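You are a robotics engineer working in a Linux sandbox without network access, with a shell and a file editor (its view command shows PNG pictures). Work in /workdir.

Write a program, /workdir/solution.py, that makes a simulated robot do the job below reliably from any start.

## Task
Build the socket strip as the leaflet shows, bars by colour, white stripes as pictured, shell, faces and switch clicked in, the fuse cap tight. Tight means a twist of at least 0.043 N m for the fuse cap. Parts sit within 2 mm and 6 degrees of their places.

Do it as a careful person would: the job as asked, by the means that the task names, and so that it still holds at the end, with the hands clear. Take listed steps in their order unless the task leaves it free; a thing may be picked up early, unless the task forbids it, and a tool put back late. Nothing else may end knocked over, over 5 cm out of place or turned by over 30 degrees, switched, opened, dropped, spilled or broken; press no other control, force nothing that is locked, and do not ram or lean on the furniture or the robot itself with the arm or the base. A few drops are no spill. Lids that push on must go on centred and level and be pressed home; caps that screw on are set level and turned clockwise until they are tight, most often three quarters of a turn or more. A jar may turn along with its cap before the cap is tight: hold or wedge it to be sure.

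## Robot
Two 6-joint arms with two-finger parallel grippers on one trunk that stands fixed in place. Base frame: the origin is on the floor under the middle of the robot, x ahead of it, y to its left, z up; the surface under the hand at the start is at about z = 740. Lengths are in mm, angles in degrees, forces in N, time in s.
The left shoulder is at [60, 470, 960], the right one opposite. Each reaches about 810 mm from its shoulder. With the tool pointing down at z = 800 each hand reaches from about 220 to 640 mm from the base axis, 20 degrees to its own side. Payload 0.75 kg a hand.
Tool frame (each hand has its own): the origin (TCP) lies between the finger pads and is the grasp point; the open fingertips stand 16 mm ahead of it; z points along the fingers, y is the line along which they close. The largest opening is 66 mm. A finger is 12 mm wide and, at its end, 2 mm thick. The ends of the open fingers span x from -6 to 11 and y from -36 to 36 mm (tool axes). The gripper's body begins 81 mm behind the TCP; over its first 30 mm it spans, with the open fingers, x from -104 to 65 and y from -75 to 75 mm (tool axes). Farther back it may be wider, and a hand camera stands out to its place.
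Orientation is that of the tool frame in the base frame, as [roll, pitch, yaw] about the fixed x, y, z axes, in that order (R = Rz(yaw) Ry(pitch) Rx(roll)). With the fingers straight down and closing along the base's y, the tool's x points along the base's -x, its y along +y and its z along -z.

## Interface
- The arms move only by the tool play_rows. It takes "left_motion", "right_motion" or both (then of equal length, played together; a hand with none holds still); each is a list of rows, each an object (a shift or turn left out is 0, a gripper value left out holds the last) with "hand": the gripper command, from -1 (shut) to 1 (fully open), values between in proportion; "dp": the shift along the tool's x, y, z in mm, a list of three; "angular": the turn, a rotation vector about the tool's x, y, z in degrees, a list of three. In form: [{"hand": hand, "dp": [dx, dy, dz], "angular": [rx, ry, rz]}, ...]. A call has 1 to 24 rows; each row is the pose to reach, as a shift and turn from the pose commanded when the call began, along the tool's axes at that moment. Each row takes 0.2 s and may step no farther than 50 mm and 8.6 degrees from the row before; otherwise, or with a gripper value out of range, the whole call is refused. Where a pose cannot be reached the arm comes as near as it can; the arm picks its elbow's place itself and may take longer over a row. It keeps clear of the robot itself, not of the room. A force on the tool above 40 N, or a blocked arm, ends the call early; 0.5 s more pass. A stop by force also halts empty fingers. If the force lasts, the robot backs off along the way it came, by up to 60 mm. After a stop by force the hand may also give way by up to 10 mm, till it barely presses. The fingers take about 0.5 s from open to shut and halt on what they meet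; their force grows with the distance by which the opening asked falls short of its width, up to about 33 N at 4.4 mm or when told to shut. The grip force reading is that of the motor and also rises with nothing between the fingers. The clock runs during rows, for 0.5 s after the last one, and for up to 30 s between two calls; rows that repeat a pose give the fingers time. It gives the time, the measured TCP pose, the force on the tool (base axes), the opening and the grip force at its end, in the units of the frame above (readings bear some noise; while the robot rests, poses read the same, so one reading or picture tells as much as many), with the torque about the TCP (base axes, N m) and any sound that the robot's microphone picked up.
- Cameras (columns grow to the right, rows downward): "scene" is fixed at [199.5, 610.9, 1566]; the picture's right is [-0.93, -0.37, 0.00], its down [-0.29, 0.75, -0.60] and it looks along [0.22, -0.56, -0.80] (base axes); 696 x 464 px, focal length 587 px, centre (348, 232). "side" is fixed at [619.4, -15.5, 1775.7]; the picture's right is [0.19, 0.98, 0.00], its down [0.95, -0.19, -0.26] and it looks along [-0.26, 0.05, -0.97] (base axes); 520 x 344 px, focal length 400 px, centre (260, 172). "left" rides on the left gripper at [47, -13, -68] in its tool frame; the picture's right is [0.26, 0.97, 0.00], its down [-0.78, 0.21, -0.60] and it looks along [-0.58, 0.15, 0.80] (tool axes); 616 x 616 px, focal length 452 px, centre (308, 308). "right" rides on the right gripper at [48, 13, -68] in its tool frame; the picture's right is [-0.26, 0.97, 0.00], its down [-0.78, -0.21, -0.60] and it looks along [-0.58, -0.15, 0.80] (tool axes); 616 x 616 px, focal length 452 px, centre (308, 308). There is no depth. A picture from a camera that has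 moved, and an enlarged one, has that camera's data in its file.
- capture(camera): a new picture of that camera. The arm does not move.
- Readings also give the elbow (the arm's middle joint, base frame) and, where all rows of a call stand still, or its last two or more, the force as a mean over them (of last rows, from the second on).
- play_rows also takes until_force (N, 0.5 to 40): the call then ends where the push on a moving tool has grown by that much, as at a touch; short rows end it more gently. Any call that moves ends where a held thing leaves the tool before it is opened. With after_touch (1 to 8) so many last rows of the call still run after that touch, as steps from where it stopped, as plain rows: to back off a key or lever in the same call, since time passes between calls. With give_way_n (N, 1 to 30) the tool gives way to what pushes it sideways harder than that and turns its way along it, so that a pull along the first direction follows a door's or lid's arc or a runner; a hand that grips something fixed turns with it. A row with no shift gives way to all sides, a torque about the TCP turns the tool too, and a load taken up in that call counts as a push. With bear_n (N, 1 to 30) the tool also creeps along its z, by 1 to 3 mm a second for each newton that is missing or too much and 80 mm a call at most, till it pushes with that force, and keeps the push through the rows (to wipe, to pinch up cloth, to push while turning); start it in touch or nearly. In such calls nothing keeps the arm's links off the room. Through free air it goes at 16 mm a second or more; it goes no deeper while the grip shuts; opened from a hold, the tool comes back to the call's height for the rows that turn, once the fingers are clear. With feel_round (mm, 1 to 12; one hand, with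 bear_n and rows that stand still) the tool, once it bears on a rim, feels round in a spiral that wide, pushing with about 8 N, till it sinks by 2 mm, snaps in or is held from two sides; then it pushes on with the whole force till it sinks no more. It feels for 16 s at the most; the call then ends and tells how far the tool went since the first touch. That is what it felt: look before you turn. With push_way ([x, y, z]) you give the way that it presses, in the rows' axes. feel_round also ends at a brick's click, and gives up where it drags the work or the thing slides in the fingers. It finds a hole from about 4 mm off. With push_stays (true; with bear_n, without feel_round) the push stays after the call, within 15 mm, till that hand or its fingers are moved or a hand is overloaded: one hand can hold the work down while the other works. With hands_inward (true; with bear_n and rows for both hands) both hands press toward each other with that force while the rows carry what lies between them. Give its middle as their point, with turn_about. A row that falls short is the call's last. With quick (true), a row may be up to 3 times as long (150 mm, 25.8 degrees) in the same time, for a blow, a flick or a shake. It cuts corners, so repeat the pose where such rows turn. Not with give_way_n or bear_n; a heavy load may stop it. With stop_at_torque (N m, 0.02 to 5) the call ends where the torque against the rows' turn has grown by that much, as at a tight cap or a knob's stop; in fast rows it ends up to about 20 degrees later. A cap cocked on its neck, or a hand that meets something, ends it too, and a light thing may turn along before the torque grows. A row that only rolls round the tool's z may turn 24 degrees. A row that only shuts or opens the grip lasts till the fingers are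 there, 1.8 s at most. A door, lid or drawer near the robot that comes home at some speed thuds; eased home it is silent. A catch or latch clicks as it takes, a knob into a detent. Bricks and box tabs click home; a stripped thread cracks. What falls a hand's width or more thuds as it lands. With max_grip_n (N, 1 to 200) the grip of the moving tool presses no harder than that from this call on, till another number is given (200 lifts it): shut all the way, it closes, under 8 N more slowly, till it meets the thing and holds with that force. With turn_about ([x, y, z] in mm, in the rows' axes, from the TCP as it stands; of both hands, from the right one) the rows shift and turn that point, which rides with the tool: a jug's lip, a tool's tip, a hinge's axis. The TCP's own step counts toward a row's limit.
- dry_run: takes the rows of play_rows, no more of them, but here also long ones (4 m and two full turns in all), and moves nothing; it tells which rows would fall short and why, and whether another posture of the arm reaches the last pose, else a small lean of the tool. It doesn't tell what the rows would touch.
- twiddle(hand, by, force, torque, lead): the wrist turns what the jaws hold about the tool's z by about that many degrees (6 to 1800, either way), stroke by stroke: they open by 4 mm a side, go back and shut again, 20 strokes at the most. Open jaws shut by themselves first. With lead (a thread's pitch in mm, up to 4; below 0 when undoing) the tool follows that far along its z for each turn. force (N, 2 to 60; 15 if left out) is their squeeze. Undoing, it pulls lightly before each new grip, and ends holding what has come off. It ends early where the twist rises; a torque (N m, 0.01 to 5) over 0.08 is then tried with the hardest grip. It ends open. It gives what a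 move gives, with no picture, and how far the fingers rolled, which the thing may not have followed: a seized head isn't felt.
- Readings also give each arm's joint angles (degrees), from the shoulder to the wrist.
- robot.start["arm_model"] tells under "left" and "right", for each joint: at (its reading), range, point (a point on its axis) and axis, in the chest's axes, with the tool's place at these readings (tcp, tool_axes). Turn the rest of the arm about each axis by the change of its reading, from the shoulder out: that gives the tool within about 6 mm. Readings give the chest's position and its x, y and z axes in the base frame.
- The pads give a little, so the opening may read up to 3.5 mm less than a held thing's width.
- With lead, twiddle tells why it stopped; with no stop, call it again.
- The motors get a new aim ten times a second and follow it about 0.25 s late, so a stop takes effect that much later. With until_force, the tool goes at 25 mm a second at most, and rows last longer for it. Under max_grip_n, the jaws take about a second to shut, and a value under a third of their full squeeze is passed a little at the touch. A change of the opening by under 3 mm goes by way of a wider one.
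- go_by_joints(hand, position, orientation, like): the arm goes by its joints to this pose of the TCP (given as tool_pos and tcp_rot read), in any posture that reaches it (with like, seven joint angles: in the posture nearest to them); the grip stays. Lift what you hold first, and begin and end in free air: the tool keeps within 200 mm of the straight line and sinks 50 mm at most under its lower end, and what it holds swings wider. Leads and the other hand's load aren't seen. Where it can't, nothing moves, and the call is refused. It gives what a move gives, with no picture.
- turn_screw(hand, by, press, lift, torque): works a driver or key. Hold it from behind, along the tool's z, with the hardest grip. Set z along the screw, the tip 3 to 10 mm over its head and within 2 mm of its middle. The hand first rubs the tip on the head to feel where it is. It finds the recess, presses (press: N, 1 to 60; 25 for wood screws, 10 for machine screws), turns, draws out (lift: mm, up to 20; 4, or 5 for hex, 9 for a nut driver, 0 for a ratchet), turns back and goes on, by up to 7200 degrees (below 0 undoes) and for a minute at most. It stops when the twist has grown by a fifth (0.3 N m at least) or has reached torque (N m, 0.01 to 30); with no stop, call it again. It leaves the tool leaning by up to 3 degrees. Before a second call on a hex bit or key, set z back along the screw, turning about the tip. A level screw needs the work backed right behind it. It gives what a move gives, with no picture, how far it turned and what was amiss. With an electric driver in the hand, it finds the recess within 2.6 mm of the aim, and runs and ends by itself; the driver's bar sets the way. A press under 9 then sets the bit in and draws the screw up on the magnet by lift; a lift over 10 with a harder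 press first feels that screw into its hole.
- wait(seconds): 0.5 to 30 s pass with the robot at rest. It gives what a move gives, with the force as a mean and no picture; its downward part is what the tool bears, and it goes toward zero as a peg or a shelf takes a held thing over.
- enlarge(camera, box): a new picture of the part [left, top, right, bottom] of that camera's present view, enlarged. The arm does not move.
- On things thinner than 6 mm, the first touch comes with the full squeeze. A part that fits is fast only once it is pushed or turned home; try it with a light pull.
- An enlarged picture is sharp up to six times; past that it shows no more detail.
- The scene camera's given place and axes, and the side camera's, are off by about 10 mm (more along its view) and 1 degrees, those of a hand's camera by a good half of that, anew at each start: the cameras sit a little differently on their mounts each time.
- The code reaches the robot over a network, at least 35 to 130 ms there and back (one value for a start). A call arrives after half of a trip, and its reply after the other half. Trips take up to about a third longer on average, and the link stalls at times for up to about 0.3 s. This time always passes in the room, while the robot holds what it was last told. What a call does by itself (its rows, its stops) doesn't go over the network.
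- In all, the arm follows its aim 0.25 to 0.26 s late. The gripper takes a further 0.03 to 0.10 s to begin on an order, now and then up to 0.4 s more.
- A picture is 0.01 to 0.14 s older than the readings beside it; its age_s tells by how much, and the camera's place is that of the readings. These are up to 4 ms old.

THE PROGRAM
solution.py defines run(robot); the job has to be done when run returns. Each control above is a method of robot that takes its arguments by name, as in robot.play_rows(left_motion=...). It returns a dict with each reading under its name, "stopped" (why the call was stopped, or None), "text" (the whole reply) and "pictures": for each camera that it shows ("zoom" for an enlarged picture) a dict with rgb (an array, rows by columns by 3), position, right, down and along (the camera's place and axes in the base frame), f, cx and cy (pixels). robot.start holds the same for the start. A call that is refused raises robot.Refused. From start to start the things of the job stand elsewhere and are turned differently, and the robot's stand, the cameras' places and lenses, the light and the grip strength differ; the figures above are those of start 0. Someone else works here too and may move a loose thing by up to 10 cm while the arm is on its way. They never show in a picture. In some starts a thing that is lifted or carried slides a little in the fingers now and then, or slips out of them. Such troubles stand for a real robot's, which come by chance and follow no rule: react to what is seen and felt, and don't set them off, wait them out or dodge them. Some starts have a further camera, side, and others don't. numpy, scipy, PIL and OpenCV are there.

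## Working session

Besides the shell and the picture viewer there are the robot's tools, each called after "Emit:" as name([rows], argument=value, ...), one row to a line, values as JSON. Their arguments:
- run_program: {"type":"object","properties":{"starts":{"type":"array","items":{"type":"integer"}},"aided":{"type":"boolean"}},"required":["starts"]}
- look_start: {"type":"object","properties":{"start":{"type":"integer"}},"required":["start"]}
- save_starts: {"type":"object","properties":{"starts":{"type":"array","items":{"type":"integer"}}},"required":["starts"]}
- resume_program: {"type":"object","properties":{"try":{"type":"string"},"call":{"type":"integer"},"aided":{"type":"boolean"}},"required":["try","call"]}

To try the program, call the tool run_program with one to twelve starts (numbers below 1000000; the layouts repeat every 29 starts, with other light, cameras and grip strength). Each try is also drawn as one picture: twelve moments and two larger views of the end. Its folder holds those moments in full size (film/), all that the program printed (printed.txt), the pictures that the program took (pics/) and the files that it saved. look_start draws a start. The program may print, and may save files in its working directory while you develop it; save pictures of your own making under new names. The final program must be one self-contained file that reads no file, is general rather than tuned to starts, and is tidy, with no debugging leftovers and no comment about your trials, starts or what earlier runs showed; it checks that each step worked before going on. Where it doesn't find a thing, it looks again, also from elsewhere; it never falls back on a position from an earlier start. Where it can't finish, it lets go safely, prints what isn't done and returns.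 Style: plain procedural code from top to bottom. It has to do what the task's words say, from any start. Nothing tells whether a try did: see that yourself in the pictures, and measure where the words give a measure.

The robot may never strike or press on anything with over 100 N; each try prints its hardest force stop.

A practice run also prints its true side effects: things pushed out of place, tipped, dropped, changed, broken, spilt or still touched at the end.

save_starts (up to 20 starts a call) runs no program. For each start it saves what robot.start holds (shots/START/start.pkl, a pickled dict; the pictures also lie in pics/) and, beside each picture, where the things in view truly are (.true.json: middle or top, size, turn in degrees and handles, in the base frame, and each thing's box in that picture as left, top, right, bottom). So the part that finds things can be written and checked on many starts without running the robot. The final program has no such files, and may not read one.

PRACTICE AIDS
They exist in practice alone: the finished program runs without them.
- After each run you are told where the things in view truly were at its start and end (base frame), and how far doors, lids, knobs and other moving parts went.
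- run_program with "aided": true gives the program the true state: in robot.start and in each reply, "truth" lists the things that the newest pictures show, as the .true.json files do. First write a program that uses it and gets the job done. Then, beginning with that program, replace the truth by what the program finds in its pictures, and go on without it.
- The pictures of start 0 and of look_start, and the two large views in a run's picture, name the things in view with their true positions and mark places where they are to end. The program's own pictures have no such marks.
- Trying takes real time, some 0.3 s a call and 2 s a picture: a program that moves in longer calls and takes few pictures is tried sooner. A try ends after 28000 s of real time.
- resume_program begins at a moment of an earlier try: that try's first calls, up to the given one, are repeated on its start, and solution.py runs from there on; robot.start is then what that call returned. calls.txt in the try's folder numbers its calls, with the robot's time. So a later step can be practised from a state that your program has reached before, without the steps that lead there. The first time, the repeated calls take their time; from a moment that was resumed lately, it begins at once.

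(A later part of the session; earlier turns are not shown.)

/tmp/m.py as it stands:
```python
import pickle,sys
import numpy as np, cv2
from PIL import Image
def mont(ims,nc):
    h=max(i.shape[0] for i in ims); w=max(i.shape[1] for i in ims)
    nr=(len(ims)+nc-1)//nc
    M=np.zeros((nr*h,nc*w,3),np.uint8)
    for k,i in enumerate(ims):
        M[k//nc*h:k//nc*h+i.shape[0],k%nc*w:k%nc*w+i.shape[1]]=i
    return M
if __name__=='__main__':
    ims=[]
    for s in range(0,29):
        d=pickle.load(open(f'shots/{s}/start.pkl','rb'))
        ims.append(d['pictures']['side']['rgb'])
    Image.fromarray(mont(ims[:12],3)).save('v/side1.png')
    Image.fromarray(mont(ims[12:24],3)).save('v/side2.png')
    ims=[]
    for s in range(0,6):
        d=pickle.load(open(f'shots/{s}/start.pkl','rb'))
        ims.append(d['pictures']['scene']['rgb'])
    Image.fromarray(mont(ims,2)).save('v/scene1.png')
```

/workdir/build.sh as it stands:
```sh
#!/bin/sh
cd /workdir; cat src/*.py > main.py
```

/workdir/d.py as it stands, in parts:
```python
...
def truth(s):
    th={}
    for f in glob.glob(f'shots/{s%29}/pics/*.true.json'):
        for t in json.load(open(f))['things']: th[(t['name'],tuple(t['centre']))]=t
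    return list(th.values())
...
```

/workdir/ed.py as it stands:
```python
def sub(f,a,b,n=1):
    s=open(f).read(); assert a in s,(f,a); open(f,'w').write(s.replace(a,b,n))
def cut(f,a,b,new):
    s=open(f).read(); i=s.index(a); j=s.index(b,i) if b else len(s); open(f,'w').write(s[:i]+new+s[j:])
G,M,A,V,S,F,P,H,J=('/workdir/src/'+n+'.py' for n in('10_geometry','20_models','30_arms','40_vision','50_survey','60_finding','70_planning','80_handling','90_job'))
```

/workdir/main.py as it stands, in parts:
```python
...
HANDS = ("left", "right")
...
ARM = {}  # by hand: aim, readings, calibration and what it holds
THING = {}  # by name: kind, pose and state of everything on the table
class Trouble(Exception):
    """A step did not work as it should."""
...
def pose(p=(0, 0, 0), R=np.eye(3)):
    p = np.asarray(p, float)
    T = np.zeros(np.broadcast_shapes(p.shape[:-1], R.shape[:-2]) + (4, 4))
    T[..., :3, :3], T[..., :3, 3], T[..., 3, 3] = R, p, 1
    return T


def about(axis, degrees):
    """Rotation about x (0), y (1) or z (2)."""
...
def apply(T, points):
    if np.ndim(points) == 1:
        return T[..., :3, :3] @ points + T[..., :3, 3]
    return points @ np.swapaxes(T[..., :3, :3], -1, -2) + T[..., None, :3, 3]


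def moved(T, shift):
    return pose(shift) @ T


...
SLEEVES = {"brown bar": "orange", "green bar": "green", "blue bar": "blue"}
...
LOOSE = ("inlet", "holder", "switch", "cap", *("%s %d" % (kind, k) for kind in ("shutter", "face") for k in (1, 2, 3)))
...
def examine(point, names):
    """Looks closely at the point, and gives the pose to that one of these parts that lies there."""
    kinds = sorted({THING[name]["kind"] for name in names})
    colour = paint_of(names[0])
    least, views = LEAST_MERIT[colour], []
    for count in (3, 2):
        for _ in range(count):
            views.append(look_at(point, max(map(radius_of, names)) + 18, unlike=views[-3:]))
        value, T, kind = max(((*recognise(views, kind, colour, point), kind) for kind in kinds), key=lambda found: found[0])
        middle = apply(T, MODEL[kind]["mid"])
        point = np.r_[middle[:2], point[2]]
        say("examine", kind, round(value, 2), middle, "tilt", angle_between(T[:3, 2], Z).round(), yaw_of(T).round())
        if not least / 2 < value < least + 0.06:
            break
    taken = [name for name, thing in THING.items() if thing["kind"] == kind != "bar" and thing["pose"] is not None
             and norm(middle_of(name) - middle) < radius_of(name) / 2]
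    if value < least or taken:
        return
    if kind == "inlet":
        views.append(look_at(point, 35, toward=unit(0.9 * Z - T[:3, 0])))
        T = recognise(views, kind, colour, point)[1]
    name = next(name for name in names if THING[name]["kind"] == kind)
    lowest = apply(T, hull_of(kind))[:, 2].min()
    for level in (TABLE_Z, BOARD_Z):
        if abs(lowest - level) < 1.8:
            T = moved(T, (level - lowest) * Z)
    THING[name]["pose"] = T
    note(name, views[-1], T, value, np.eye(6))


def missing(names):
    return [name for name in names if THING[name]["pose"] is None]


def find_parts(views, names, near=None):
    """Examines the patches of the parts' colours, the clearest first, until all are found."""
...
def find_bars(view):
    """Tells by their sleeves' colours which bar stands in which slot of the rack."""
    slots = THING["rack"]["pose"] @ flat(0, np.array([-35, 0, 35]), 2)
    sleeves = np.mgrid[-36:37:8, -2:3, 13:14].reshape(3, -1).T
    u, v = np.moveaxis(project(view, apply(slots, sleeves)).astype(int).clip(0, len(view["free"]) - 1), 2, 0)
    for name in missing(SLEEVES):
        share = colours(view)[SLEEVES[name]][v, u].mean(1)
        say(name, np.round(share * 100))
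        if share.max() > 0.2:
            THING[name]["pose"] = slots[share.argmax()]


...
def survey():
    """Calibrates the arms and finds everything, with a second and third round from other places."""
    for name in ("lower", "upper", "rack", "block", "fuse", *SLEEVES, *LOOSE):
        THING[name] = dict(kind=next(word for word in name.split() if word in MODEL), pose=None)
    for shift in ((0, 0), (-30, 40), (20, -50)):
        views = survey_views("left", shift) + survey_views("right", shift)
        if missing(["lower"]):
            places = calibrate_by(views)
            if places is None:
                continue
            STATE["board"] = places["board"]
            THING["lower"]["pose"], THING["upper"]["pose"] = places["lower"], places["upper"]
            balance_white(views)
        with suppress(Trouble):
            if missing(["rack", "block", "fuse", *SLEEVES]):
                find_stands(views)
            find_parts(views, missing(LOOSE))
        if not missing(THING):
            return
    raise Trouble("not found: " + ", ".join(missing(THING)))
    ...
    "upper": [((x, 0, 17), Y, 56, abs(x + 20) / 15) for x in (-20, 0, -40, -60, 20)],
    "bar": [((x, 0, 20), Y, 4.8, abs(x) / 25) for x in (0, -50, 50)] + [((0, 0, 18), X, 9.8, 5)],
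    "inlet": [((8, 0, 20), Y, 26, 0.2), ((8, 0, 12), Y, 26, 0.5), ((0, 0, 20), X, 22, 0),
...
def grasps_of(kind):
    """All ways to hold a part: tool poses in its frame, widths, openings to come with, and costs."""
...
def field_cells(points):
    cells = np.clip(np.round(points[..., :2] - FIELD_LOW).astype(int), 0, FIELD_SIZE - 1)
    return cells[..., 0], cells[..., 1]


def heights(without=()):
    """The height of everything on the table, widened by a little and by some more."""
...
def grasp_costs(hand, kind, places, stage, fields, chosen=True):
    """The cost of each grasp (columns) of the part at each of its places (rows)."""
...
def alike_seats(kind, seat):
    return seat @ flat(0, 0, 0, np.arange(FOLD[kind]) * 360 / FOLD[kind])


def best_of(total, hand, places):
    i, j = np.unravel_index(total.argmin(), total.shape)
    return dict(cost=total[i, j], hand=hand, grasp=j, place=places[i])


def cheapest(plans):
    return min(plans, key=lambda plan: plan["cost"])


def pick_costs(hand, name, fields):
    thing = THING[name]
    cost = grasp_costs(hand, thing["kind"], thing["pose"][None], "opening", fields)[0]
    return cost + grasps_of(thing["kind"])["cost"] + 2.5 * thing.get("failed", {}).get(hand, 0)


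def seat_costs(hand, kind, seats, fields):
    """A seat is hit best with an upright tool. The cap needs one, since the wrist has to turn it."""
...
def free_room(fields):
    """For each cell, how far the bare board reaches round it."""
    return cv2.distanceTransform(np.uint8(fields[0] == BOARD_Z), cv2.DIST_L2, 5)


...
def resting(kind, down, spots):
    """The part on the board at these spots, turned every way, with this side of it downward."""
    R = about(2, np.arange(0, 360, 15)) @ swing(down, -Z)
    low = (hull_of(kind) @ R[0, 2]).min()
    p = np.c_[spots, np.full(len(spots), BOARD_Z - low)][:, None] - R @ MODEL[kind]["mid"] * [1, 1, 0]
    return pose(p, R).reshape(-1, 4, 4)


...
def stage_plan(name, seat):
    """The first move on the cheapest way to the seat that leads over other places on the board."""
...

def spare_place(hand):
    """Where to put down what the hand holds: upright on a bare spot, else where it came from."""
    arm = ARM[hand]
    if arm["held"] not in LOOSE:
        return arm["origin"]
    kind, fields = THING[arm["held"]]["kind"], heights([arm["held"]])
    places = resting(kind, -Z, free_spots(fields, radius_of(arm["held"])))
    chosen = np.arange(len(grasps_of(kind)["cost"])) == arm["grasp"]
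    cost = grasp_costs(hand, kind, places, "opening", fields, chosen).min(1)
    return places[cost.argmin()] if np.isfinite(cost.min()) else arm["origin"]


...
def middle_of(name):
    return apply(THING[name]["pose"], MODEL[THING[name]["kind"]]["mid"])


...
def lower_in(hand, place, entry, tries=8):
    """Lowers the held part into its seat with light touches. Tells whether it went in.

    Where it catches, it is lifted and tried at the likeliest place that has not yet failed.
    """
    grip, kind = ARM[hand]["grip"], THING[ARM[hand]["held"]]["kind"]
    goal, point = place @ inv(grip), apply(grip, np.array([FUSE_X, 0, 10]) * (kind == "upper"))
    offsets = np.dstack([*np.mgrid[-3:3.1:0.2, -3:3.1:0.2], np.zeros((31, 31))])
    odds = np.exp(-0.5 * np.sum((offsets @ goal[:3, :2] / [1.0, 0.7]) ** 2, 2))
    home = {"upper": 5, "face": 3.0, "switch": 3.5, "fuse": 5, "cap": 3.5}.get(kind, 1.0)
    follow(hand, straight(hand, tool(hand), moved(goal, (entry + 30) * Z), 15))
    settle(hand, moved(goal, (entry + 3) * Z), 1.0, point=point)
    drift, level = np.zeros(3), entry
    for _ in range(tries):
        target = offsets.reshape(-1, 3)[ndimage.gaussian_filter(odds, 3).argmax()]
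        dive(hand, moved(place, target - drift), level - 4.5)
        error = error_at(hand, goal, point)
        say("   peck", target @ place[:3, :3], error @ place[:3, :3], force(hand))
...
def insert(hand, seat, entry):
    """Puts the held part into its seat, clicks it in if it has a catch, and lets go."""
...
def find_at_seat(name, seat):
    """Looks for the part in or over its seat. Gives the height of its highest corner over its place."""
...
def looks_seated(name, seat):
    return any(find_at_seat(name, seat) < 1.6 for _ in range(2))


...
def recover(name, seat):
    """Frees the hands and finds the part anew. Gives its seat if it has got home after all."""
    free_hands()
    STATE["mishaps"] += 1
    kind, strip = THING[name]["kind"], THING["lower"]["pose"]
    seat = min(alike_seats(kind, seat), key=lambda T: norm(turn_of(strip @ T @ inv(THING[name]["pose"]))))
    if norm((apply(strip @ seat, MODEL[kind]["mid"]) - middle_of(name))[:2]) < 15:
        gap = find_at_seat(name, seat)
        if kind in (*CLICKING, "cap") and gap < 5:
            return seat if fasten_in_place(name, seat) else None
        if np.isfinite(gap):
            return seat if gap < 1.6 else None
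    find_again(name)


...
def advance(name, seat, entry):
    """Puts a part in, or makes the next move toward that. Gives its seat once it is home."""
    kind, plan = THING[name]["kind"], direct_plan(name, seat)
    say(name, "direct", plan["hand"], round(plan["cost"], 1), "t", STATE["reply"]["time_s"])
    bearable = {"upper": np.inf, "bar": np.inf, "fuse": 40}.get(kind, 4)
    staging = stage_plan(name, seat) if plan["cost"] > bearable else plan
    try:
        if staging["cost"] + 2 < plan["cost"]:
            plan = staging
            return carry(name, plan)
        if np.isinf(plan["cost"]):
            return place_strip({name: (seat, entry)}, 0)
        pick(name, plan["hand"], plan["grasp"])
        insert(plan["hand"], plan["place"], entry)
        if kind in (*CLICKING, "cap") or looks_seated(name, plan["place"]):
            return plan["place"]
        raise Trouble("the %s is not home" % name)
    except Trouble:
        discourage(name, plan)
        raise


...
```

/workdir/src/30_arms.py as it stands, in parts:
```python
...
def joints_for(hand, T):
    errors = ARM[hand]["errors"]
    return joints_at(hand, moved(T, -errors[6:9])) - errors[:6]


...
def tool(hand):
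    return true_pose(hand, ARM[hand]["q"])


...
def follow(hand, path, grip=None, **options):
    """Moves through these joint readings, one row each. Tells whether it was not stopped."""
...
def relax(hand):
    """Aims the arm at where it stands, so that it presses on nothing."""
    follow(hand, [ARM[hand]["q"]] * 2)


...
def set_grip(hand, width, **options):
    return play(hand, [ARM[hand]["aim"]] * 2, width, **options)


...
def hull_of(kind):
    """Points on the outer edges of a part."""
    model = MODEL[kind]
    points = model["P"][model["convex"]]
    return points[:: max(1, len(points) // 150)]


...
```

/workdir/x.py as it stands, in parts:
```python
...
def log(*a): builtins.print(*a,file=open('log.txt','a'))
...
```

```bash
cd /workdir; grep -n -B14 -A26 "heard: pop" runs/036_start65/log.txt | cut -c1-130; awk '/brown bar direct/{f=1} f{print} /dump brown/{exit}' runs/036_start65/log.txt | cut -c1-110 | head -36
```

```text
279-      * heard: snap
280-   press 8 [401.9  -7.  809.2] [ 1.5  1.6 12.9]
281-dump face 2 t 1152.0
282-face 3 direct right 0.2 t 1152.0
283-  [112] sight_part face 3 0.59 [-0.1 -0.6  0.7] [-0.1 -0.3 -0.2] sd [0.1 0.  0.2]
284-   at grasp [-1.1 -0.4 -0.6] 20
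285-   closed 44.9 46.0 [ 0.8 -0.6  0.2]
286-  [113] pick face 3 0.56 [ 0.5 -0.7 -0.2] [0.1 0.  0.1] sd [1. 1. 1.]
287-   in hand 0.56 0.61 change 4.4 [ 0.1 -0.   4.2] [ 0.2 -0.1 -0. ]
288-  [114] insert face 3 0.61 [-0.3  0.4 -4.3] [-0.1  0.2  0. ] sd [1. 1. 1.]
289-  [115] sees_strip lower 0.69 [-0.2 -0.3 -0. ] [ 0.  0. -0.] sd [0.8 0.3 1.8]
290-   peck [0. 0. 0.] [-0.2  0.7  2.6] [-0.4  1.   1.6]
291-      * heard: snap
292-   press 8 [413.4 -55.9 814.1] [-1.1 -1.4 10.8]
293:      * heard: pop
294-press on [-34   0  40]
295-  [116] sees_strip lower 0.75 [-0.4 -1.4 -0.2] [-0.1 -0.1  0. ] sd [0.1 0.2 0.5]
296-press on [-5.  0. 49.]
297-  [117] sees_strip lower 0.84 [-0.6  0.3  0.1] [-0. -0. -0.] sd [0.6 1.2 0.4]
298-press on [45.  0. 49.]
299-  [118] sees_strip lower 0.59 [ 0.4  0.1 -0.1] [ 0.  -0.1  0. ] sd [0.5 0.4 0.7]
300-press on [95.  0. 49.]
301-  [119] sees_strip lower 0.83 [0.2 0.7 0.1] [-0.1 -0.  -0. ] sd [0.3 0.3 1.4]
302-      * heard: snap
303-dump face 3 t 1256.3
304-fuse direct left 3.0 t 1256.3
305-  [120] sight_part fuse 0.39 [0.9 0.  0.1] [ 0.1 -0.3 -0. ] sd [0.4 0.1 2.4]
306-   at grasp [ 1.  -0.4 -0.5] 20
307-   closed 4.9 6.0 [ 0.5 -0.3  0.4]
308-  [121] pick fuse 0.51 [-0.1  0.5  0.1] [-0.8 -0.9  0. ] sd [1. 1. 1.]
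309-   in hand 0.51 0.61 change 0.5 [-0.2  0.  -0.3] [-0.1  1.1 -0. ]
310-  [122] insert fuse 0.61 [-0.2  0.6  0.7] [ 0.1 -1.   0. ] sd [1. 1. 1.]
311-  [123] sees_strip lower 0.77 [ 0.  -0.3  0.3] [ 0.1  0.  -0. ] sd [0.4 0.1 0.6]
312-   peck [0. 0. 0.] [ 0.7 -1.3 17.2] [ 0.2 -0.6  1.6]
313-      on [ 1.4 -1.7 12.1] [ 0.9 -1.1  2.3]
314-      on [ 0.4 -1.5  7.4] [0.8 0.  2.5]
315-      on [ 0.3 -1.4  1.7] [ 0.2 -1.   1.2]
316-  [124] sees_strip lower 0.66 [ 0.3 -0.2 -0.2] [-0.1 -0.2  0. ] sd [0.2 0.1 0.5]
317-  [125] sees_strip lower 0.69 [-0.4 -0.7 -0.1] [-0.1  0.  -0.1] sd [0.1 0.1 0.6]
318-  [126] <genexpr> fuse 0.32 [-0.1 -0.7 -0.2] [-0.   0.4 -0. ] sd [1. 1. 1.]
319-  [127] <genexpr> fuse 0.32 [-0.1 -0.7 -0.2] [-0.   0.4 -0. ] sd [1. 1. 1.]
brown bar direct left 2.8 t 255.3
  [14] sight_part brown bar 0.35 [-0.1 -0.4  0.2] [ 0.2  0.1 -0.2] sd [0.1 0.1 0.4]
   at grasp [ 0.8  0.2 -0.8] 20
   closed 4.1 4.8 [0.7 0.1 0.7]
  [15] pick brown bar 0.47 [ 0.2 -0.2  0.5] [0.2 0.7 0.2] sd [1. 1. 1.]
   in hand 0.47 0.45 change 1.5 [ 0.3 -0.1 -1. ] [ 0.5  0.2 -0.1]
  [16] insert brown bar 0.45 [0.5 0.1 1.2] [-0.2 -0.3  0.2] sd [1. 1. 1.]
  [17] sees_strip lower 0.65 [ 0.3 -0.4 -0.1] [ 0.   0.1 -0. ] sd [0.1 0.2 0.3]
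   peck [0. 0. 0.] [ 0.6 -0.5  1.9] [-7.7  6.4  2.3]
   peck [-0.2  0.2  0. ] [ 0.5 -0.8  1.8] [-8.1  8.6  4.6]
   peck [-0.4  0.2  0. ] [2.8 3.4 8.5] [-7.2  6.2  8.1]
   peck [-0.4  0.2  0. ] [-2.1 -0.8  1.6] [-7.9  7.5  4.3]
   peck [-0.4  0.2  0. ] [-0.9 -1.3  1.6] [-7.5  7.1  2.8]
   peck [-0.2  0.2  0. ] [-0.7 -1.1  1.5] [-8.6  7.5  4.6]
   peck [-0.2  0.4  0. ] [3.2 2.1 8.1] [-5.9  6.   5.9]
   peck [-0.2  0.4  0. ] [-0.6 -0.5  1.1] [-7.5  6.9  3.4]
   in hand 0.47 0.54 change 1.3 [ 0.3  0.3 -0.9] [-0.2 -0.3  0.1]
  [18] insert brown bar 0.54 [0.3 0.2 0.7] [ 0.3  0.3 -0.1] sd [1. 1. 1.]
  [19] sees_strip lower 0.64 [-0.9  0.6 -0.1] [ 0.   0.  -0.5] sd [0.1 0.3 0.3]
   peck [0. 0. 0.] [-1.  -0.1  2.4] [-7.   5.7  2.6]
   peck [0.2 0.  0. ] [1.1 0.3 5.3] [-8.7  8.   4.6]
   peck [0. 0. 0.] [1.  0.  5.1] [-9.   8.4  6.7]
   peck [-0.2 -0.  -0. ] [-0.1 -0.6  2. ] [-3.8  4.8  4.5]
   peck [-0.2  0.2  0. ] [-0.4 -1.2  2. ] [-6.2  6.5  2.2]
   peck [-0.2  0.4  0. ] [1.8 2.9 8.7] [-5.8  5.4  6.3]
   peck [-0.2  0.4  0. ] [-0.8 -0.9  1.5] [-6.9  5.4  2. ]
   peck [-0.2  0.4  0. ] [-0.5 -0.3  5.1] [-8.1  6.4  4.9]
   in hand 0.47 0.53 change 1.0 [0.1 0.  0.1] [-0.1 -0.7  0. ]
  [20] insert brown bar 0.53 [ 0.5  0.2 -0.2] [ 0.7  0.1 -0. ] sd [1. 1. 1.]
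  [21] sees_strip lower 0.65 [-0.6  0.7  0. ] [ 0.   0.  -0.2] sd [0.1 0.2 0.3]
   peck [0. 0. 0.] [0.5 0.3 1.6] [-7.4  6.   4.7]
   peck [-0.4 -0.  -0. ] [-1.1  0.1  1.2] [-6.5  6.3  4. ]
   peck [ 0.  -0.2 -0. ] [-0.9  0.2  1.2] [-7.5  7.5  3.7]
   peck [ 0.4 -0.2  0. ] [-0.8 -0.3  1.2] [-6.7  6.3  2.2]
   peck [ 0.6 -0.2  0. ] [1.2 0.5 4.4] [-6.5  6.7  6.1]
   peck [ 0.4 -0.4 -0. ] [2.8 2.4 7.9] [-6.1  5.7  6.5]
```

```bash
cd /workdir; awk '/holder direct/{f=1} f{print} /dump holder/{exit}' runs/036_start65/log.txt | cut -c1-110 | head -24; awk '/inlet direct/{f=1} f{print} /dump inlet/{exit}' runs/036_start64/log.txt | cut -c1-110 | head -42;  awk '/shutter 3 direct/{f=1} f{print} /dump shutter 3/{exit}' runs/036_start64/log.txt | grep -v sees_strip | cut -c1-110 | head -24; awk '/face 3 direct/{f=1} f{print} /dump face 3/{exit}' runs/036_start64/log.txt | cut -c1-110 | head -30
```

```text
holder direct left 51.5 t 607.2
carry holder right 6.8 [350. -10. 751.] 45.0 tilt 0.0
  [52] sight_part holder 0.53 [-0.1 -0.1  0.1] [ 0.4  0.1 -1.2] sd [0.  0.1 0.5]
   at grasp [ 3.6  0.7 -1. ] 32
  [53] sight_part holder 0.59 [0.2 0.1 0. ] [-0.  0.  0.] sd [0.  0.1 0.5]
   at grasp [11.6  1.8 -5.9] 32
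  [54] sight_part holder 0.58 [-0.5 -0.3  0. ] [-0.   0.1  0. ] sd [0.  0.1 0.5]
   at grasp [ 3.2  0.5 -0.6] 32
  [55] sight_part holder 0.58 [0.2 0.2 0. ] [ 0.  -0.   0.2] sd [0.  0.1 0.5]
   at grasp [-3.2  0.4  1.3] 32
  [56] sight_part holder 0.59 [ 0.3 -0.2  0.1] [0. 0. 0.] sd [0.  0.1 0.5]
   at grasp [0.1 0.7 0.4] 32
   closed 14.7 16.0 [ 0.8 -0.  -0.2]
  [57] pick holder 0.47 [0.2 0.3 0.2] [0.2 0.  0.2] sd [1. 1. 1.]
   in hand 0.47 0.57 change 0.3 [-0.   0.1 -0.3] [ 0.2 -0.   0. ]
  [58] set_down holder 0.57 [-0.4  0.2  0.2] [-0.   0.2  0.2] sd [1. 1. 1.]
holder direct left 0.0 t 706.8
  [59] sight_part holder 0.47 [-1.1 -0.4  0.1] [-0.6  0.2  0.4] sd [0.  0.1 0.4]
   at grasp [ 0.5 -0.2  1.3] 31
   closed 14.9 16.0 [-0.1 -0.2 -1.9]
  [60] pick holder 0.38 [-0.1 -0.2  0.2] [-0.6 -0.2 -0. ] sd [1. 1. 1.]
   in hand 0.38 0.53 change 0.1 [ 0. -0.  0.] [0.  0.  0.1]
  [61] insert holder 0.53 [ 0.1 -0.2  0.1] [ 0.   0.  -0.1] sd [1. 1. 1.]
  [62] sees_strip lower 0.66 [ 0.5 -0.3  0.1] [0.1 0.  0.1] sd [0.2 0.1 0.6]
inlet direct left inf t 429.3
carry inlet left 11.5 [352.7 148.3 766.7] 13.0 tilt 90.0
  [42] sight_part inlet 0.39 [-0.1  0.6 -0.2] [ 0.2 -0.2  1.2] sd [0.1 0.  0.3]
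   at grasp [-0.6 -0.7 -0.3] 20
   closed 21.2 22.0 [ 0.1 -0.1  0.3]
  [43] pick inlet 0.32 [ 0.   0.2 -0.1] [-0.2 -0.4 -0.5] sd [1. 1. 1.]
   in hand 0.32 0.44 change 0.6 [-0.2  0.   0.3] [0.5 0.4 0.2]
  [44] set_down inlet 0.44 [ 0.5  0.4 -0.5] [ 0.2  0.4 -0.4] sd [1. 1. 1.]
examine inlet 0.06 [351.7 161.5 764.4] tilt 90.0 11.0
examine inlet 0.31 [350.8 161.7 766.5] tilt 90.0 13.0
  [45] find_parts inlet 0.31 [0. 0. 0.] [-0. -0. -0.] sd [1. 1. 1.]
inlet direct left inf t 511.9
carry inlet left 7.6 [350. 160. 751.] -30.0 tilt 0.0
  [46] sight_part inlet 0.06 [-0.2  0.  -0.5] [ 0.3 -0.2  0.7] sd [0.2 1.1 0.7]
Trying again: the inlet is not where it was
examine inlet 0.21 [346.4 132.1 766.7] tilt 89.0 11.0
  [47] find_parts inlet 0.21 [0. 0. 0.] [ 0.  0. -0.] sd [1. 1. 1.]
inlet direct left inf t 565.1
carry inlet left 9.0 [352.6 160.6 754.2] 120.0 tilt 13.0
  [48] sight_part inlet 0.45 [-0.1  0.2 -0.2] [-0.2  0.7  0.5] sd [0.1 0.1 0.3]
   at grasp [-1.8  1.1 -0.1] 16
   closed 21.2 22.0 [-1.9  1.2 -1.1]
  [49] pick inlet 0.40 [-1.3  0.4  0.3] [-0.2 -0.   0.2] sd [1. 1. 1.]
   in hand 0.4 0.48 change 0.4 [-0.2 -0.   0.2] [ 0.2 -0.2 -0.1]
  [50] set_down inlet 0.48 [ 0.2 -0.4 -0.3] [ 0.   0.1 -0.1] sd [1. 1. 1.]
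examine inlet 0.22 [353.  160.5 763.2] tilt 0.0 120.0
  [51] find_parts inlet 0.22 [0. 0. 0.] [ 0. -0.  0.] sd [1. 1. 1.]
inlet direct left 0.0 t 652.8
  [52] sight_part inlet 0.32 [-0.2  0.3  0. ] [-0.1  0.  -1.7] sd [0.1 0.1 0.4]
   at grasp [-0.5  0.4 -0.3] 20
   closed 21.1 22.0 [ 1.1 -0.8  0.2]
  [53] pick inlet 0.41 [ 1.9 -1.2  0. ] [-0.8 -0.5 -0.6] sd [1. 1. 1.]
   in hand 0.41 0.51 change 0.9 [-0.2 -0.1  0.6] [-0.2 -0.4 -0.4]
  [54] insert inlet 0.51 [ 0.3  0.1 -0.8] [ 0.2 -0.4  0.3] sd [1. 1. 1.]
  [55] sees_strip lower 0.58 [ 0.1 -0.4  0.3] [0.1 0.  0.1] sd [0.2 0.1 0.5]
   peck [0. 0. 0.] [ 0.3  0.3 14.5] [-0.9  0.8  0.6]
      on [ 0.2 -0.4  9.7] [ 0.7 -0.9  1.5]
      on [-0.  -0.8  4.4] [-0.3  0.4  1.4]
      on [ 0.4 -0.6  0.1] [-1.8  1.6  2.1]
  [56] sees_strip lower 0.64 [-0.4 -0.3  0.1] [0.  0.  0.1] sd [0.1 0.1 0.5]
  [57] sees_strip lower 0.58 [-0.  -0.1  0. ] [ 0. -0. -0.] sd [0.2 0.1 0.4]
  [58] <genexpr> inlet 0.47 [ 0.1  0.7 -0.3] [0.9 0.9 0.2] sd [1. 1. 1.]
shutter 3 direct right 0.0 t 950.9
  [108] sight_part shutter 3 0.44 [-0.1 -0.4  0.1] [-0.   0.4 -0. ] sd [0.2 0.1 0.6]
   at grasp [ 0.5 -0.4  0.1] 31
   closed 3.9 5.0 [-0.3  0.6 -0.5]
  [109] pick shutter 3 0.39 [-0.9 -0.2 -0.6] [ 0.4 -0.3 -0. ] sd [1. 1. 1.]
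   in hand 0.39 0.45 change 0.5 [-0.  -0.1  0.3] [-0.  -0.9  0.1]
  [110] insert shutter 3 0.45 [ 0.3 -0.  -0.5] [ 0.7  0.3 -0.1] sd [1. 1. 1.]
   peck [0. 0. 0.] [-1.4  1.3  2.1] [-1.5 -2.   4.1]
   peck [0. 0. 0.] [-0.5 -0.6 -0.8] [-3.  -3.4  2.4]
  [114] <genexpr> shutter 3 0.87 [0.6 0.7 0.9] [-2.7 11.7 -0.1] sd [1. 1. 1.]
  [115] <genexpr> shutter 3 0.87 [0.6 0.7 0.9] [-2.7 11.7 -0.1] sd [1. 1. 1.]
   gap [86. 86. 62. 43. 77. 87. 68. 81.] 2.8
  [118] <genexpr> shutter 3 0.88 [-1.7 -0.1  2. ] [ 4.6 -9.3 -0.5] sd [1. 1. 1.]
  [119] <genexpr> shutter 3 0.88 [-1.7 -0.1  2. ] [ 4.6 -9.3 -0.5] sd [1. 1. 1.]
   gap [83. 87. 69. 61. 88. 69. 82. 80.] 3.9
Trying again: the shutter 3 is not home
  [122] recover shutter 3 0.87 [-0.6  0.3  1.7] [ 1.9  0.8 -0.3] sd [1. 1. 1.]
  [123] recover shutter 3 0.87 [-0.6  0.3  1.7] [ 1.9  0.8 -0.3] sd [1. 1. 1.]
   gap [81. 87. 67. 60. 86. 68. 86. 80.] 2.1
shutter 3 direct right 0.0 t 1016.3
  [124] sight_part shutter 3 0.43 [-0.  -0.4 -0. ] [-0.4  1.5 -0.2] sd [0.  0.2 0.7]
   at grasp [-0.8  0.9  0.9] 23
   closed 3.8 5.0 [ 1.6  0.5 -1.2]
  [125] pick shutter 3 0.55 [ 1.4  0.7 -0.1] [ 0.4 -0.1 -0.1] sd [1. 1. 1.]
face 3 direct right 0.2 t 1158.0
  [148] sight_part face 3 0.60 [-0.3  0.5 -0.4] [0.1 0.4 0. ] sd [0.  0.1 0.2]
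   at grasp [ 0.2  0.2 -0.6] 20
   closed 45.2 46.0 [-0.9 -0.7 -1.3]
  [149] pick face 3 0.57 [-0.6 -0.4 -0.1] [-0.1 -0.1 -0.1] sd [1. 1. 1.]
   in hand 0.57 0.58 change 0.3 [-0.  -0.1  0.2] [ 0.1 -0.1  0. ]
  [150] insert face 3 0.58 [ 0.6 -0.1 -0.4] [-0.1 -0.1  0. ] sd [1. 1. 1.]
  [151] sees_strip lower 0.83 [0.4 0.1 0.1] [ 0.   0.  -0.1] sd [0.2 0.1 0.2]
   peck [0. 0. 0.] [-0.7  2.8  6.4] [-0.3 -1.7  7.9]
   peck [0. 0. 0.] [-0.9  0.9  6.5] [-0.1  0.3  8.1]
   peck [ 0.2 -0.1 -0. ] [0.8 0.6 6.4] [-0.4 -0.5  6.9]
   peck [-0.1 -0.2  0. ] [-0.3  0.9  6.7] [-0.1 -0.4  6.6]
   peck [-0.1 -0.4  0. ] [-0.2  0.9  6.7] [1.4 0.2 5.8]
   peck [ 0.1 -0.4  0. ] [ 1.4 -2.7  6.7] [-3.4 -4.1  7.1]
   peck [ 0.1 -0.4  0. ] [ 0.8 -0.5  6.4] [-2.1 -2.8  7.9]
   peck [-0.3 -0.3  0. ] [-1.3  0.6  6.7] [-0.6 -1.6  7.3]
   in hand 0.57 0.58 change 0.3 [-0.  -0.1  0.2] [ 0.2 -0.1  0. ]
  [152] insert face 3 0.58 [ 0.2 -0.3  0.1] [-0.  -0.2 -0. ] sd [1. 1. 1.]
  [153] sees_strip lower 0.84 [-0.2  0.3 -0. ] [ 0.  0. -0.] sd [0.2 0.1 0.2]
   peck [0. 0. 0.] [-0.2  2.4  6.6] [-2.1 -3.5  5.5]
   peck [0. 0. 0.] [-0.7  2.   6.8] [-1.7 -3.1  5.8]
   peck [0. 0. 0.] [-0.4  0.3  3.8] [1.3 0.7 1. ]
   peck [ 0.4 -0.1 -0. ] [-1.   1.4  6.9] [0.6 0.2 8.3]
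   peck [ 0.4 -0.1 -0. ] [ 0.6 -1.2  2.3] [ 0.1 -0.3  1.5]
      * heard: snap
   press 8 [424.4 -36.9 808.1] [-4.  -4.3 13.9]
dump face 3 t 1232.5
```

```bash
cd /workdir; grep -n -B5 -A6 "slipped\|left the tool" runs/031_start2/log.txt runs/034_start35/log.txt runs/032_*/log.txt | cut -d: -f2- | cut -c1-200 | sed 's/runs.0//' | head -60; grep -h "in hand" runs/03[4-6]*/log.txt | awk '{for(i=1;i<=NF;i++) if($i=="change" && $(i+1)>2) print}' | cut -c1-100; grep -h " gap " runs/03[2-6]*/log.txt | awk '{printf "%s ", $NF}'
```

```text
31_start2/log.txt-59-  [26] pick blue bar 0.50 [-0.1  0.1  0.1] [0.2 0.6 0. ] sd [0.1 0.2 0.6]
31_start2/log.txt-60-   at grasp [0.7 1.2 0.9]
31_start2/log.txt-61-   closed 3.9 4.8 [0.5 1.2 0.4]
31_start2/log.txt-62-  [27] look_in_hand blue bar 0.40 [-0.1 -0.4  0.2] [-0.5 -0.1  0.1] sd [0.1 0.4 0.8]
31_start2/log.txt-63-  [28] sees_strip lower 0.70 [ 0.3 -0.9  0. ] [0.  0.  0.1] sd [0.1 0.1 0.3]
64:      * stopped in row 6 (left hand): the held thing left the tool; the commanded pose is now the measured one
 the left arm was stopped on its way down
31_start2/log.txt-66-  [29] find_again rack 0.87 [0.4 0.4 0. ] [-0.   0.   0.1] sd [1. 1. 1.]
31_start2/log.txt-67-blue bar [0. 0. 0.]
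31_start2/log.txt-68-examine bar 0.34 [540.2 188.1 768.8] tilt 30.0 -88.0
31_start2/log.txt-69-examine bar 0.44 [540.9 190.8 767.7] tilt 33.0 -90.0
31_start2/log.txt-70-examine bar 0.44 [540.4 190.7 767.2] tilt 26.0 -91.0
--
34_start35/log.txt-69-green bar direct left 1.5 t 383.5
34_start35/log.txt-70-  [30] take_hold green bar 0.55 [-0.1 -0.3  0. ] [-0.  -0.1 -0.1] sd [0.1 0.4 0.9]
34_start35/log.txt-71-   at grasp [-1.3  1.2  0.2]
34_start35/log.txt-72-   closed 3.9 4.8 [-0.9  1.2 -0.4]
34_start35/log.txt-73-  [31] pick green bar 0.60 [-0.4 -0.3 -0.4] [-0.2 -0.3  0.1] sd [1. 1. 1.]
74:Trying again: the green bar slipped from the fingers
34_start35/log.txt-75-  [32] find_again rack 0.91 [-0.5 -0.7  0.1] [-0.  0. -0.] sd [1. 1. 1.]
34_start35/log.txt-76-green bar [ 0. 78.  0.]
34_start35/log.txt-77-green bar direct left 1.5 t 413.0
34_start35/log.txt-78-  [33] take_hold green bar 0.49 [-0.1  0.6  0.1] [ 0.1  0.2 -0.1] sd [0.1 0.3 0.8]
34_start35/log.txt-79-   at grasp [-0.7  0.2 -1. ]
34_start35/log.txt-80-   closed 4.2 4.8 [-0.1 -0.6  0.7]
--
34_start35/log.txt-174-  [67] take_hold inlet 0.45 [-0.3  0.6 -0.2] [-0.6  0.   0.3] sd [0.1 0.2 0.1]
34_start35/log.txt-175-   at grasp [-11.6  -8.9 -16.7]
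34_start35/log.txt-176-   at grasp [0.4 2.9 1.5]
34_start35/log.txt-177-   closed 21.0 22.0 [-1.1  2.1 -2.5]
34_start35/log.txt-178-  [68] pick inlet 0.14 [-2.2  0.3 -1.1] [-2.4  1.2 -0.8] sd [1. 1. 1.]
179:Trying again: the inlet slipped from the fingers
34_start35/log.txt-180-examine inlet -0.06 [422.3 166.7 789. ] tilt 65.0 151.0
34_start35/log.txt-181-examine inlet -0.04 [424.7 116.2 790. ] tilt 45.0 -179.0
34_start35/log.txt-182-examine inlet 0.46 [626.5 174.6 761.4] tilt 90.0 -129.0
34_start35/log.txt-183-  [69] find_parts inlet 0.46 [0. 0. 0.] [ 0. -0.  0.] sd [1. 1. 1.]
34_start35/log.txt-184-inlet direct left inf t 1052.8
34_start35/log.txt-185-carry inlet left 9.6 [361.6 143.1 762. ] 56.0 tilt 90.0
   in hand 0.41 0.42 change 2.3 [-0.1 -0.6  1.7] [ 0.9 -0.3 -0.1]
   in hand 0.14 0.23 change 3.3 [-2.5  0.1  1.8] [-0.1  2.1  0.1]
   in hand 0.43 0.45 change 16.4 [-1.   0.6  3.7] [ 0.1 -8.9  0.7]
   in hand 0.39 0.4 change 2.8 [-0.1 -0.3  1.8] [-0.1  5.2  0.1]
   in hand 0.48 0.53 change 2.1 [-0.  -0.4  0.8] [ 0.2 -4.5 -0. ]
   in hand 0.56 0.61 change 4.4 [ 0.1 -0.   4.2] [ 0.2 -0.1 -0. ]
0.4 0.3 0.2 0.1 0.2 0.1 -0.4 1.2 0.6 0.4 -0.1 0.1 0.9 -0.1 -0.0 0.3 0.9 0.4 0.5 4.7 0.4 -1.1 0.7 -0.4 -0.3 0.3 0.9 0.4 3.1 0.1 0.5 0.6 0.3 4.8 0.7 0.4 -0.6 3.4 -0.1 -0.9 3.9 0.0 -0.1 9.7 0.0 0.2 0.1 3.8 0.8 7.2 7.1 7.1 0.5 0.4 4.9 0.5 1.8 0.3 2.8 0.0 2.7 0.4 0.6 0.4 1.8 -0.9 -0.2 2.4 -0.4 0.5 0.3 0.6 0.0 -0.3 0.7 0.8 0.4 0.5 2.1 -0.3 2.8 3.9 2.1 0.5 0.4 0.5 -0.7 0.2 -0.1 0.3 -0.0 -0.3 0.4 0.6 1.6 -0.2 
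```

```bash
cd /workdir; for c in brown green blue; do grep -h "^$c bar \[" runs/03*/log.txt | tr -d '[]' | awk '{m=$3; if($4>m)m=$4; if($5>m)m=$5; printf "%d ", m}'; echo; done; cat > e1.py <<'E'
from ed import *
sub(A,'''    """Aims the arm at where it stands, so that it presses on nothing."""
    follow(hand, [ARM[hand]["q"]] * 2)''','''    """Aims the arm just below where it stands, so that it hardly presses and does not pull."""
    follow(hand, [joints_for(hand, moved(tool(hand), -0.8 * Z))] * 2)''')
sub(H,'''home = {"upper": 5, "face": 3.0, "switch": 3.5, "fuse": 5, "cap": 3.5}.get(kind, 1.0)''',
'''home = {"upper": 5, "fuse": 5, "switch": 3.5, "cap": 3.5, "face": 3, "shutter": 1}.get(kind, 2.2)''')
sub(H,'''    return any(find_at_seat(name, seat) < 1.6 for _ in range(2))
''','''    """A doubtful first look is followed by two more."""
    gap = find_at_seat(name, seat)
    return gap < 1.1 or np.median([gap, find_at_seat(name, seat), find_at_seat(name, seat)]) < 1.7
''')
sub(H,'return seat if gap < 1.6 else None','return seat if gap < 1.1 or (gap < 2.5 and looks_seated(name, seat)) else None')
sub(P,'[((0, 0, 18), X, 9.8, 5)]','[((0, 0, 18.5), X, 9.8, 5)]')
sub(P,'''def spare_place(hand):''','''def turning_plan(name, seat):
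    """Lays a fallen bar down elsewhere, so that it can be gripped for its seat."""
    fields, dislike = heights([name]), grasps_of("bar")["cost"]
    room, cells = free_room(fields), np.mgrid[290:560:15, -300:300:15].reshape(2, -1).T
    places = resting("bar", -Y * np.copysign(1, THING[name]["pose"][2, 1]), cells[room[field_cells(cells)] > 18])
    places = places[room[field_cells(apply(places, hull_of("bar")))].min(1) > 7]
    if not len(places):
        raise Trouble("the board has no free place")
    places = places[:: len(places) // 300 + 1]
    costs = {hand: grasp_costs(hand, "bar", places, "opening", fields) for hand in HANDS}
    later = np.min([costs[hand] + dislike + seat_costs(hand, "bar", alike_seats("bar", seat), fields).min(0)
                    for hand in HANDS], axis=(0, 2))
    return cheapest(best_of(pick_costs(hand, name, fields) + costs[hand] + later[:, None], hand, places)
                    for hand in HANDS)


def spare_place(hand):''')
sub(J,'''    bearable = {"upper": np.inf, "bar": np.inf, "fuse": 40}.get(kind, 4)
    staging = stage_plan(name, seat) if plan["cost"] > bearable else plan
''','''    staging = plan
    if kind == "bar" and np.isinf(plan["cost"]) and THING[name]["pose"][2, 2] < 0.9:
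        staging = turning_plan(name, seat)
    elif kind not in ("bar", "upper") and plan["cost"] > (40 if kind == "fuse" else 4):
        staging = stage_plan(name, seat)
''')
sub(F,'''    name = next(name for name in names if THING[name]["kind"] == kind)
''','''    if kind == "fuse" and (2 * Z - X) @ T[:3, 2] < 0:
        T = T @ pose(32 * Z, about(0, 180))
    name = next(name for name in names if THING[name]["kind"] == kind)
''')
sub(F,'find_parts(views, missing(LOOSE))','find_parts(views, missing([*LOOSE, *SLEEVES, "fuse"]))')
E
python e1.py && ./build.sh
```

```text
79 75 79 75 76 79 76 68 76 79 76 78 80 78 76 78 75 77 75 77 
80 80 80 80 80 80 80 80 80 80 80 80 80 80 80 80 78 80 80 80 80 
80 0 80 80 80 80 80 80 80 80 80 80 80 80 80 80 80 80 80 80 80 
```

```bash
cd /workdir; python - <<'E'
from ed import *
sub(F,'if share.max() > 0.2:','if share.max() > 0.55:')
import d
for s in (14,23): print(s,[(t['name'],t['centre']) for t in d.truth(s) if 'holder' in t['name']])
E
./build.sh; cat > drop.py <<'E'
from x import *
import x
def install(choose, stop_after=lambda: None):
    look=main.look_in_hand; done=set(); cp=main.checkpoint; S={}
    def look_in_hand(hand):
        name=ARM[hand]['held']
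        if name in S['drop'] and name not in done and sys._getframe(1).f_code.co_name=='insert':
            done.add(name); log('DROP',name,middle_of(name)); ARM[hand]['held']=None
            set_grip(hand,min(66,ARM[hand]['width']+25)); set_grip(hand,0); ARM[hand]['held']=name
        return look(hand)
    def checkpoint(tag):
        cp(tag)
        if tag=='survey': S['drop'],S['last']=choose()
        if tag==S['last']: raise Trouble('test ends')
    main.look_in_hand,main.checkpoint=look_in_hand,checkpoint
E
```

```text
14 [('fuse holder', [483.0, 218.0, 773.0])]
23 [('fuse holder', [298.0, 312.0, 762.0])]
```

```bash
cd /workdir; cat > solution.py <<'E'
import sys; sys.path.insert(0,"/workdir")
from x import *
import drop
drop.install(lambda: ({'brown bar','green bar','blue bar'},'blue bar') if middle_of('holder')[0]>400 else ({'inlet','holder','upper','shutter 1','face 2','fuse','switch','cap'},None))
E
```

```text
(no output)
```

Emit:
run_program(starts=[72,81])

```text
start 72: the program ran to its end; ended at 515 s after 244 calls; force stops 0; side effects: none; picture: runs/037_start72/film.png
truly, at the start (base frame, mm): lower shell middle [509.0, -30.0, 762.0], turned -90.0 degrees; brown contact bar middle [359.0, 187.0, 764.0], turned -90.0 degrees; green contact bar middle [394.0, 187.0, 764.0], turned -90.0 degrees; blue contact bar middle [429.0, 187.0, 764.0], turned -90.0 degrees; power inlet middle [323.0, -46.0, 763.0], turned 139.0 degrees; fuse holder middle [483.0, 218.0, 773.0], turned -59.0 degrees; safety shutter middle [336.0, 45.0, 757.0], turned -150.0 degrees; safety shutter middle [453.0, -252.0, 757.0], turned 83.0 degrees; safety shutter middle [292.0, -99.0, 746.0], turned -112.0 degrees; upper shell middle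 [414.0, -30.0, 762.0], turned -90.0 degrees; switch button middle [370.0, -383.0, 752.0], turned 43.0 degrees; fuse cap middle [357.0, -315.0, 758.0], turned 90.0 degrees; socket face middle [603.0, -154.0, 758.0], turned -156.0 degrees; socket face middle [580.0, -342.0, 758.0], turned -13.0 degrees; socket face middle [631.0, -240.0, 758.0], turned -58.0 degrees; card tray left inner wall middle [449.0, -418.0, 741.0], turned to 0.0 degrees (shut 90.0, open 0.0)
truly, at the end (base frame, mm): lower shell middle [526.0, 127.0, 762.0], turned -105.0 degrees; brown contact bar middle [502.0, 87.0, 765.0], turned 75.0 degrees; green contact bar middle [453.0, 29.0, 772.0], turned 67.0 degrees; blue contact bar middle [429.0, 187.0, 764.0], turned -90.0 degrees; power inlet middle [323.0, -46.0, 763.0], turned 139.0 degrees; fuse holder middle [483.0, 218.0, 773.0], turned -59.0 degrees; safety shutter middle [336.0, 45.0, 757.0], turned -150.0 degrees; safety shutter middle [453.0, -252.0, 757.0], turned 83.0 degrees; safety shutter middle [292.0, -99.0, 746.0], turned -112.0 degrees; upper shell middle [414.0, -30.0, 762.0], turned -90.0 degrees; switch button middle [370.0, -383.0, 752.0], turned 43.0 degrees; fuse cap middle [357.0, -315.0, 758.0], turned 90.0 degrees; socket face middle [603.0, -154.0, 758.0], turned -157.0 degrees; socket face middle [580.0, -342.0, 758.0], turned -13.0 degrees; socket face middle [631.0, -240.0, 758.0], turned -58.0 degrees; card tray left front ear middle [350.0, -500.0, 741.0], turned to 0.0 degrees (shut 90.0, open 0.0)
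truly, parts that move: card tray left inner wall turns from 90 (shut) to 0 (open) degrees: 0 at the start, 0 to 0 on the way, 0 at the end; card tray left front ear turns from 90 (shut) to 0 (open) degrees: 0 at the start, 0 to 0 on the way, 0 at the end
Not done: green bar, blue bar, inlet, ho

start 81: the program ran to its end; ended at 1142 s after 563 calls; force stops 0; side effects: none; picture: runs/037_start81/film.png
truly, at the start (base frame, mm): lower shell middle [509.0, 70.0, 762.0], turned -90.0 degrees; brown contact bar middle [359.0, 287.0, 764.0], turned -90.0 degrees; green contact bar middle [394.0, 287.0, 764.0], turned -90.0 degrees; blue contact bar middle [429.0, 287.0, 764.0], turned -90.0 degrees; power inlet middle [627.0, 154.0, 763.0], turned -42.0 degrees; fuse holder middle [298.0, 312.0, 762.0], turned 53.0 degrees; ceramic fuse middle [357.0, -100.0, 769.0], turned -90.0 degrees; safety shutter middle [627.0, -98.0, 757.0], turned 140.0 degrees; safety shutter middle [354.0, 60.0, 757.0], turned 135.0 degrees; safety shutter middle [361.0, -203.0, 757.0], turned 143.0 degrees; upper shell middle [414.0, 70.0, 762.0], turned -90.0 degrees; switch button middle [299.0, -272.0, 752.0], turned 151.0 degrees; fuse cap middle [300.0, -225.0, 747.0], turned -100.0 degrees; socket face middle [496.0, -100.0, 758.0], turned -2.0 degrees; socket face middle [505.0, -187.0, 758.0], turned -4.0 degrees; socket face middle [584.0, -152.0, 758.0], turned -90.0 degrees
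truly, at the end (base frame, mm): lower shell middle [519.0, 226.0, 762.0], turned -90.0 degrees; brown contact bar middle [506.0, 181.0, 765.0], turned 90.0 degrees; green contact bar middle [518.0, 181.0, 765.0], turned -90.0 degrees; blue contact bar middle [534.0, 180.0, 765.0], turned -90.0 degrees; power inlet middle [520.0, 345.0, 766.0], turned -90.0 degrees; fuse holder middle [520.0, 307.0, 776.0], turned 90.0 degrees; ceramic fuse middle [357.0, -100.0, 769.0], turned -90.0 degrees; safety shutter middle [627.0, -98.0, 757.0], turned 140.0 degrees; safety shutter middle [354.0, 60.0, 757.0], turned 135.0 degrees; safety shutter middle [361.0, -203.0, 757.0], turned 143.0 degrees; upper shell middle [606.0, 281.0, 762.0], turned -89.0 degrees; switch button middle [299.0, -272.0, 752.0], turned 151.0 degrees; fuse cap middle [300.0, -225.0, 747.0], turned -100.0 degrees; socket face middle [496.0, -100.0, 758.0], turned -2.0 degrees; socket face middle [505.0, -187.0, 758.0], turned -4.0 degrees; socket face middle [584.0, -152.0, 758.0], turned -90.0 degrees
Not done: upper, shutter 1, shutter 2, s
```

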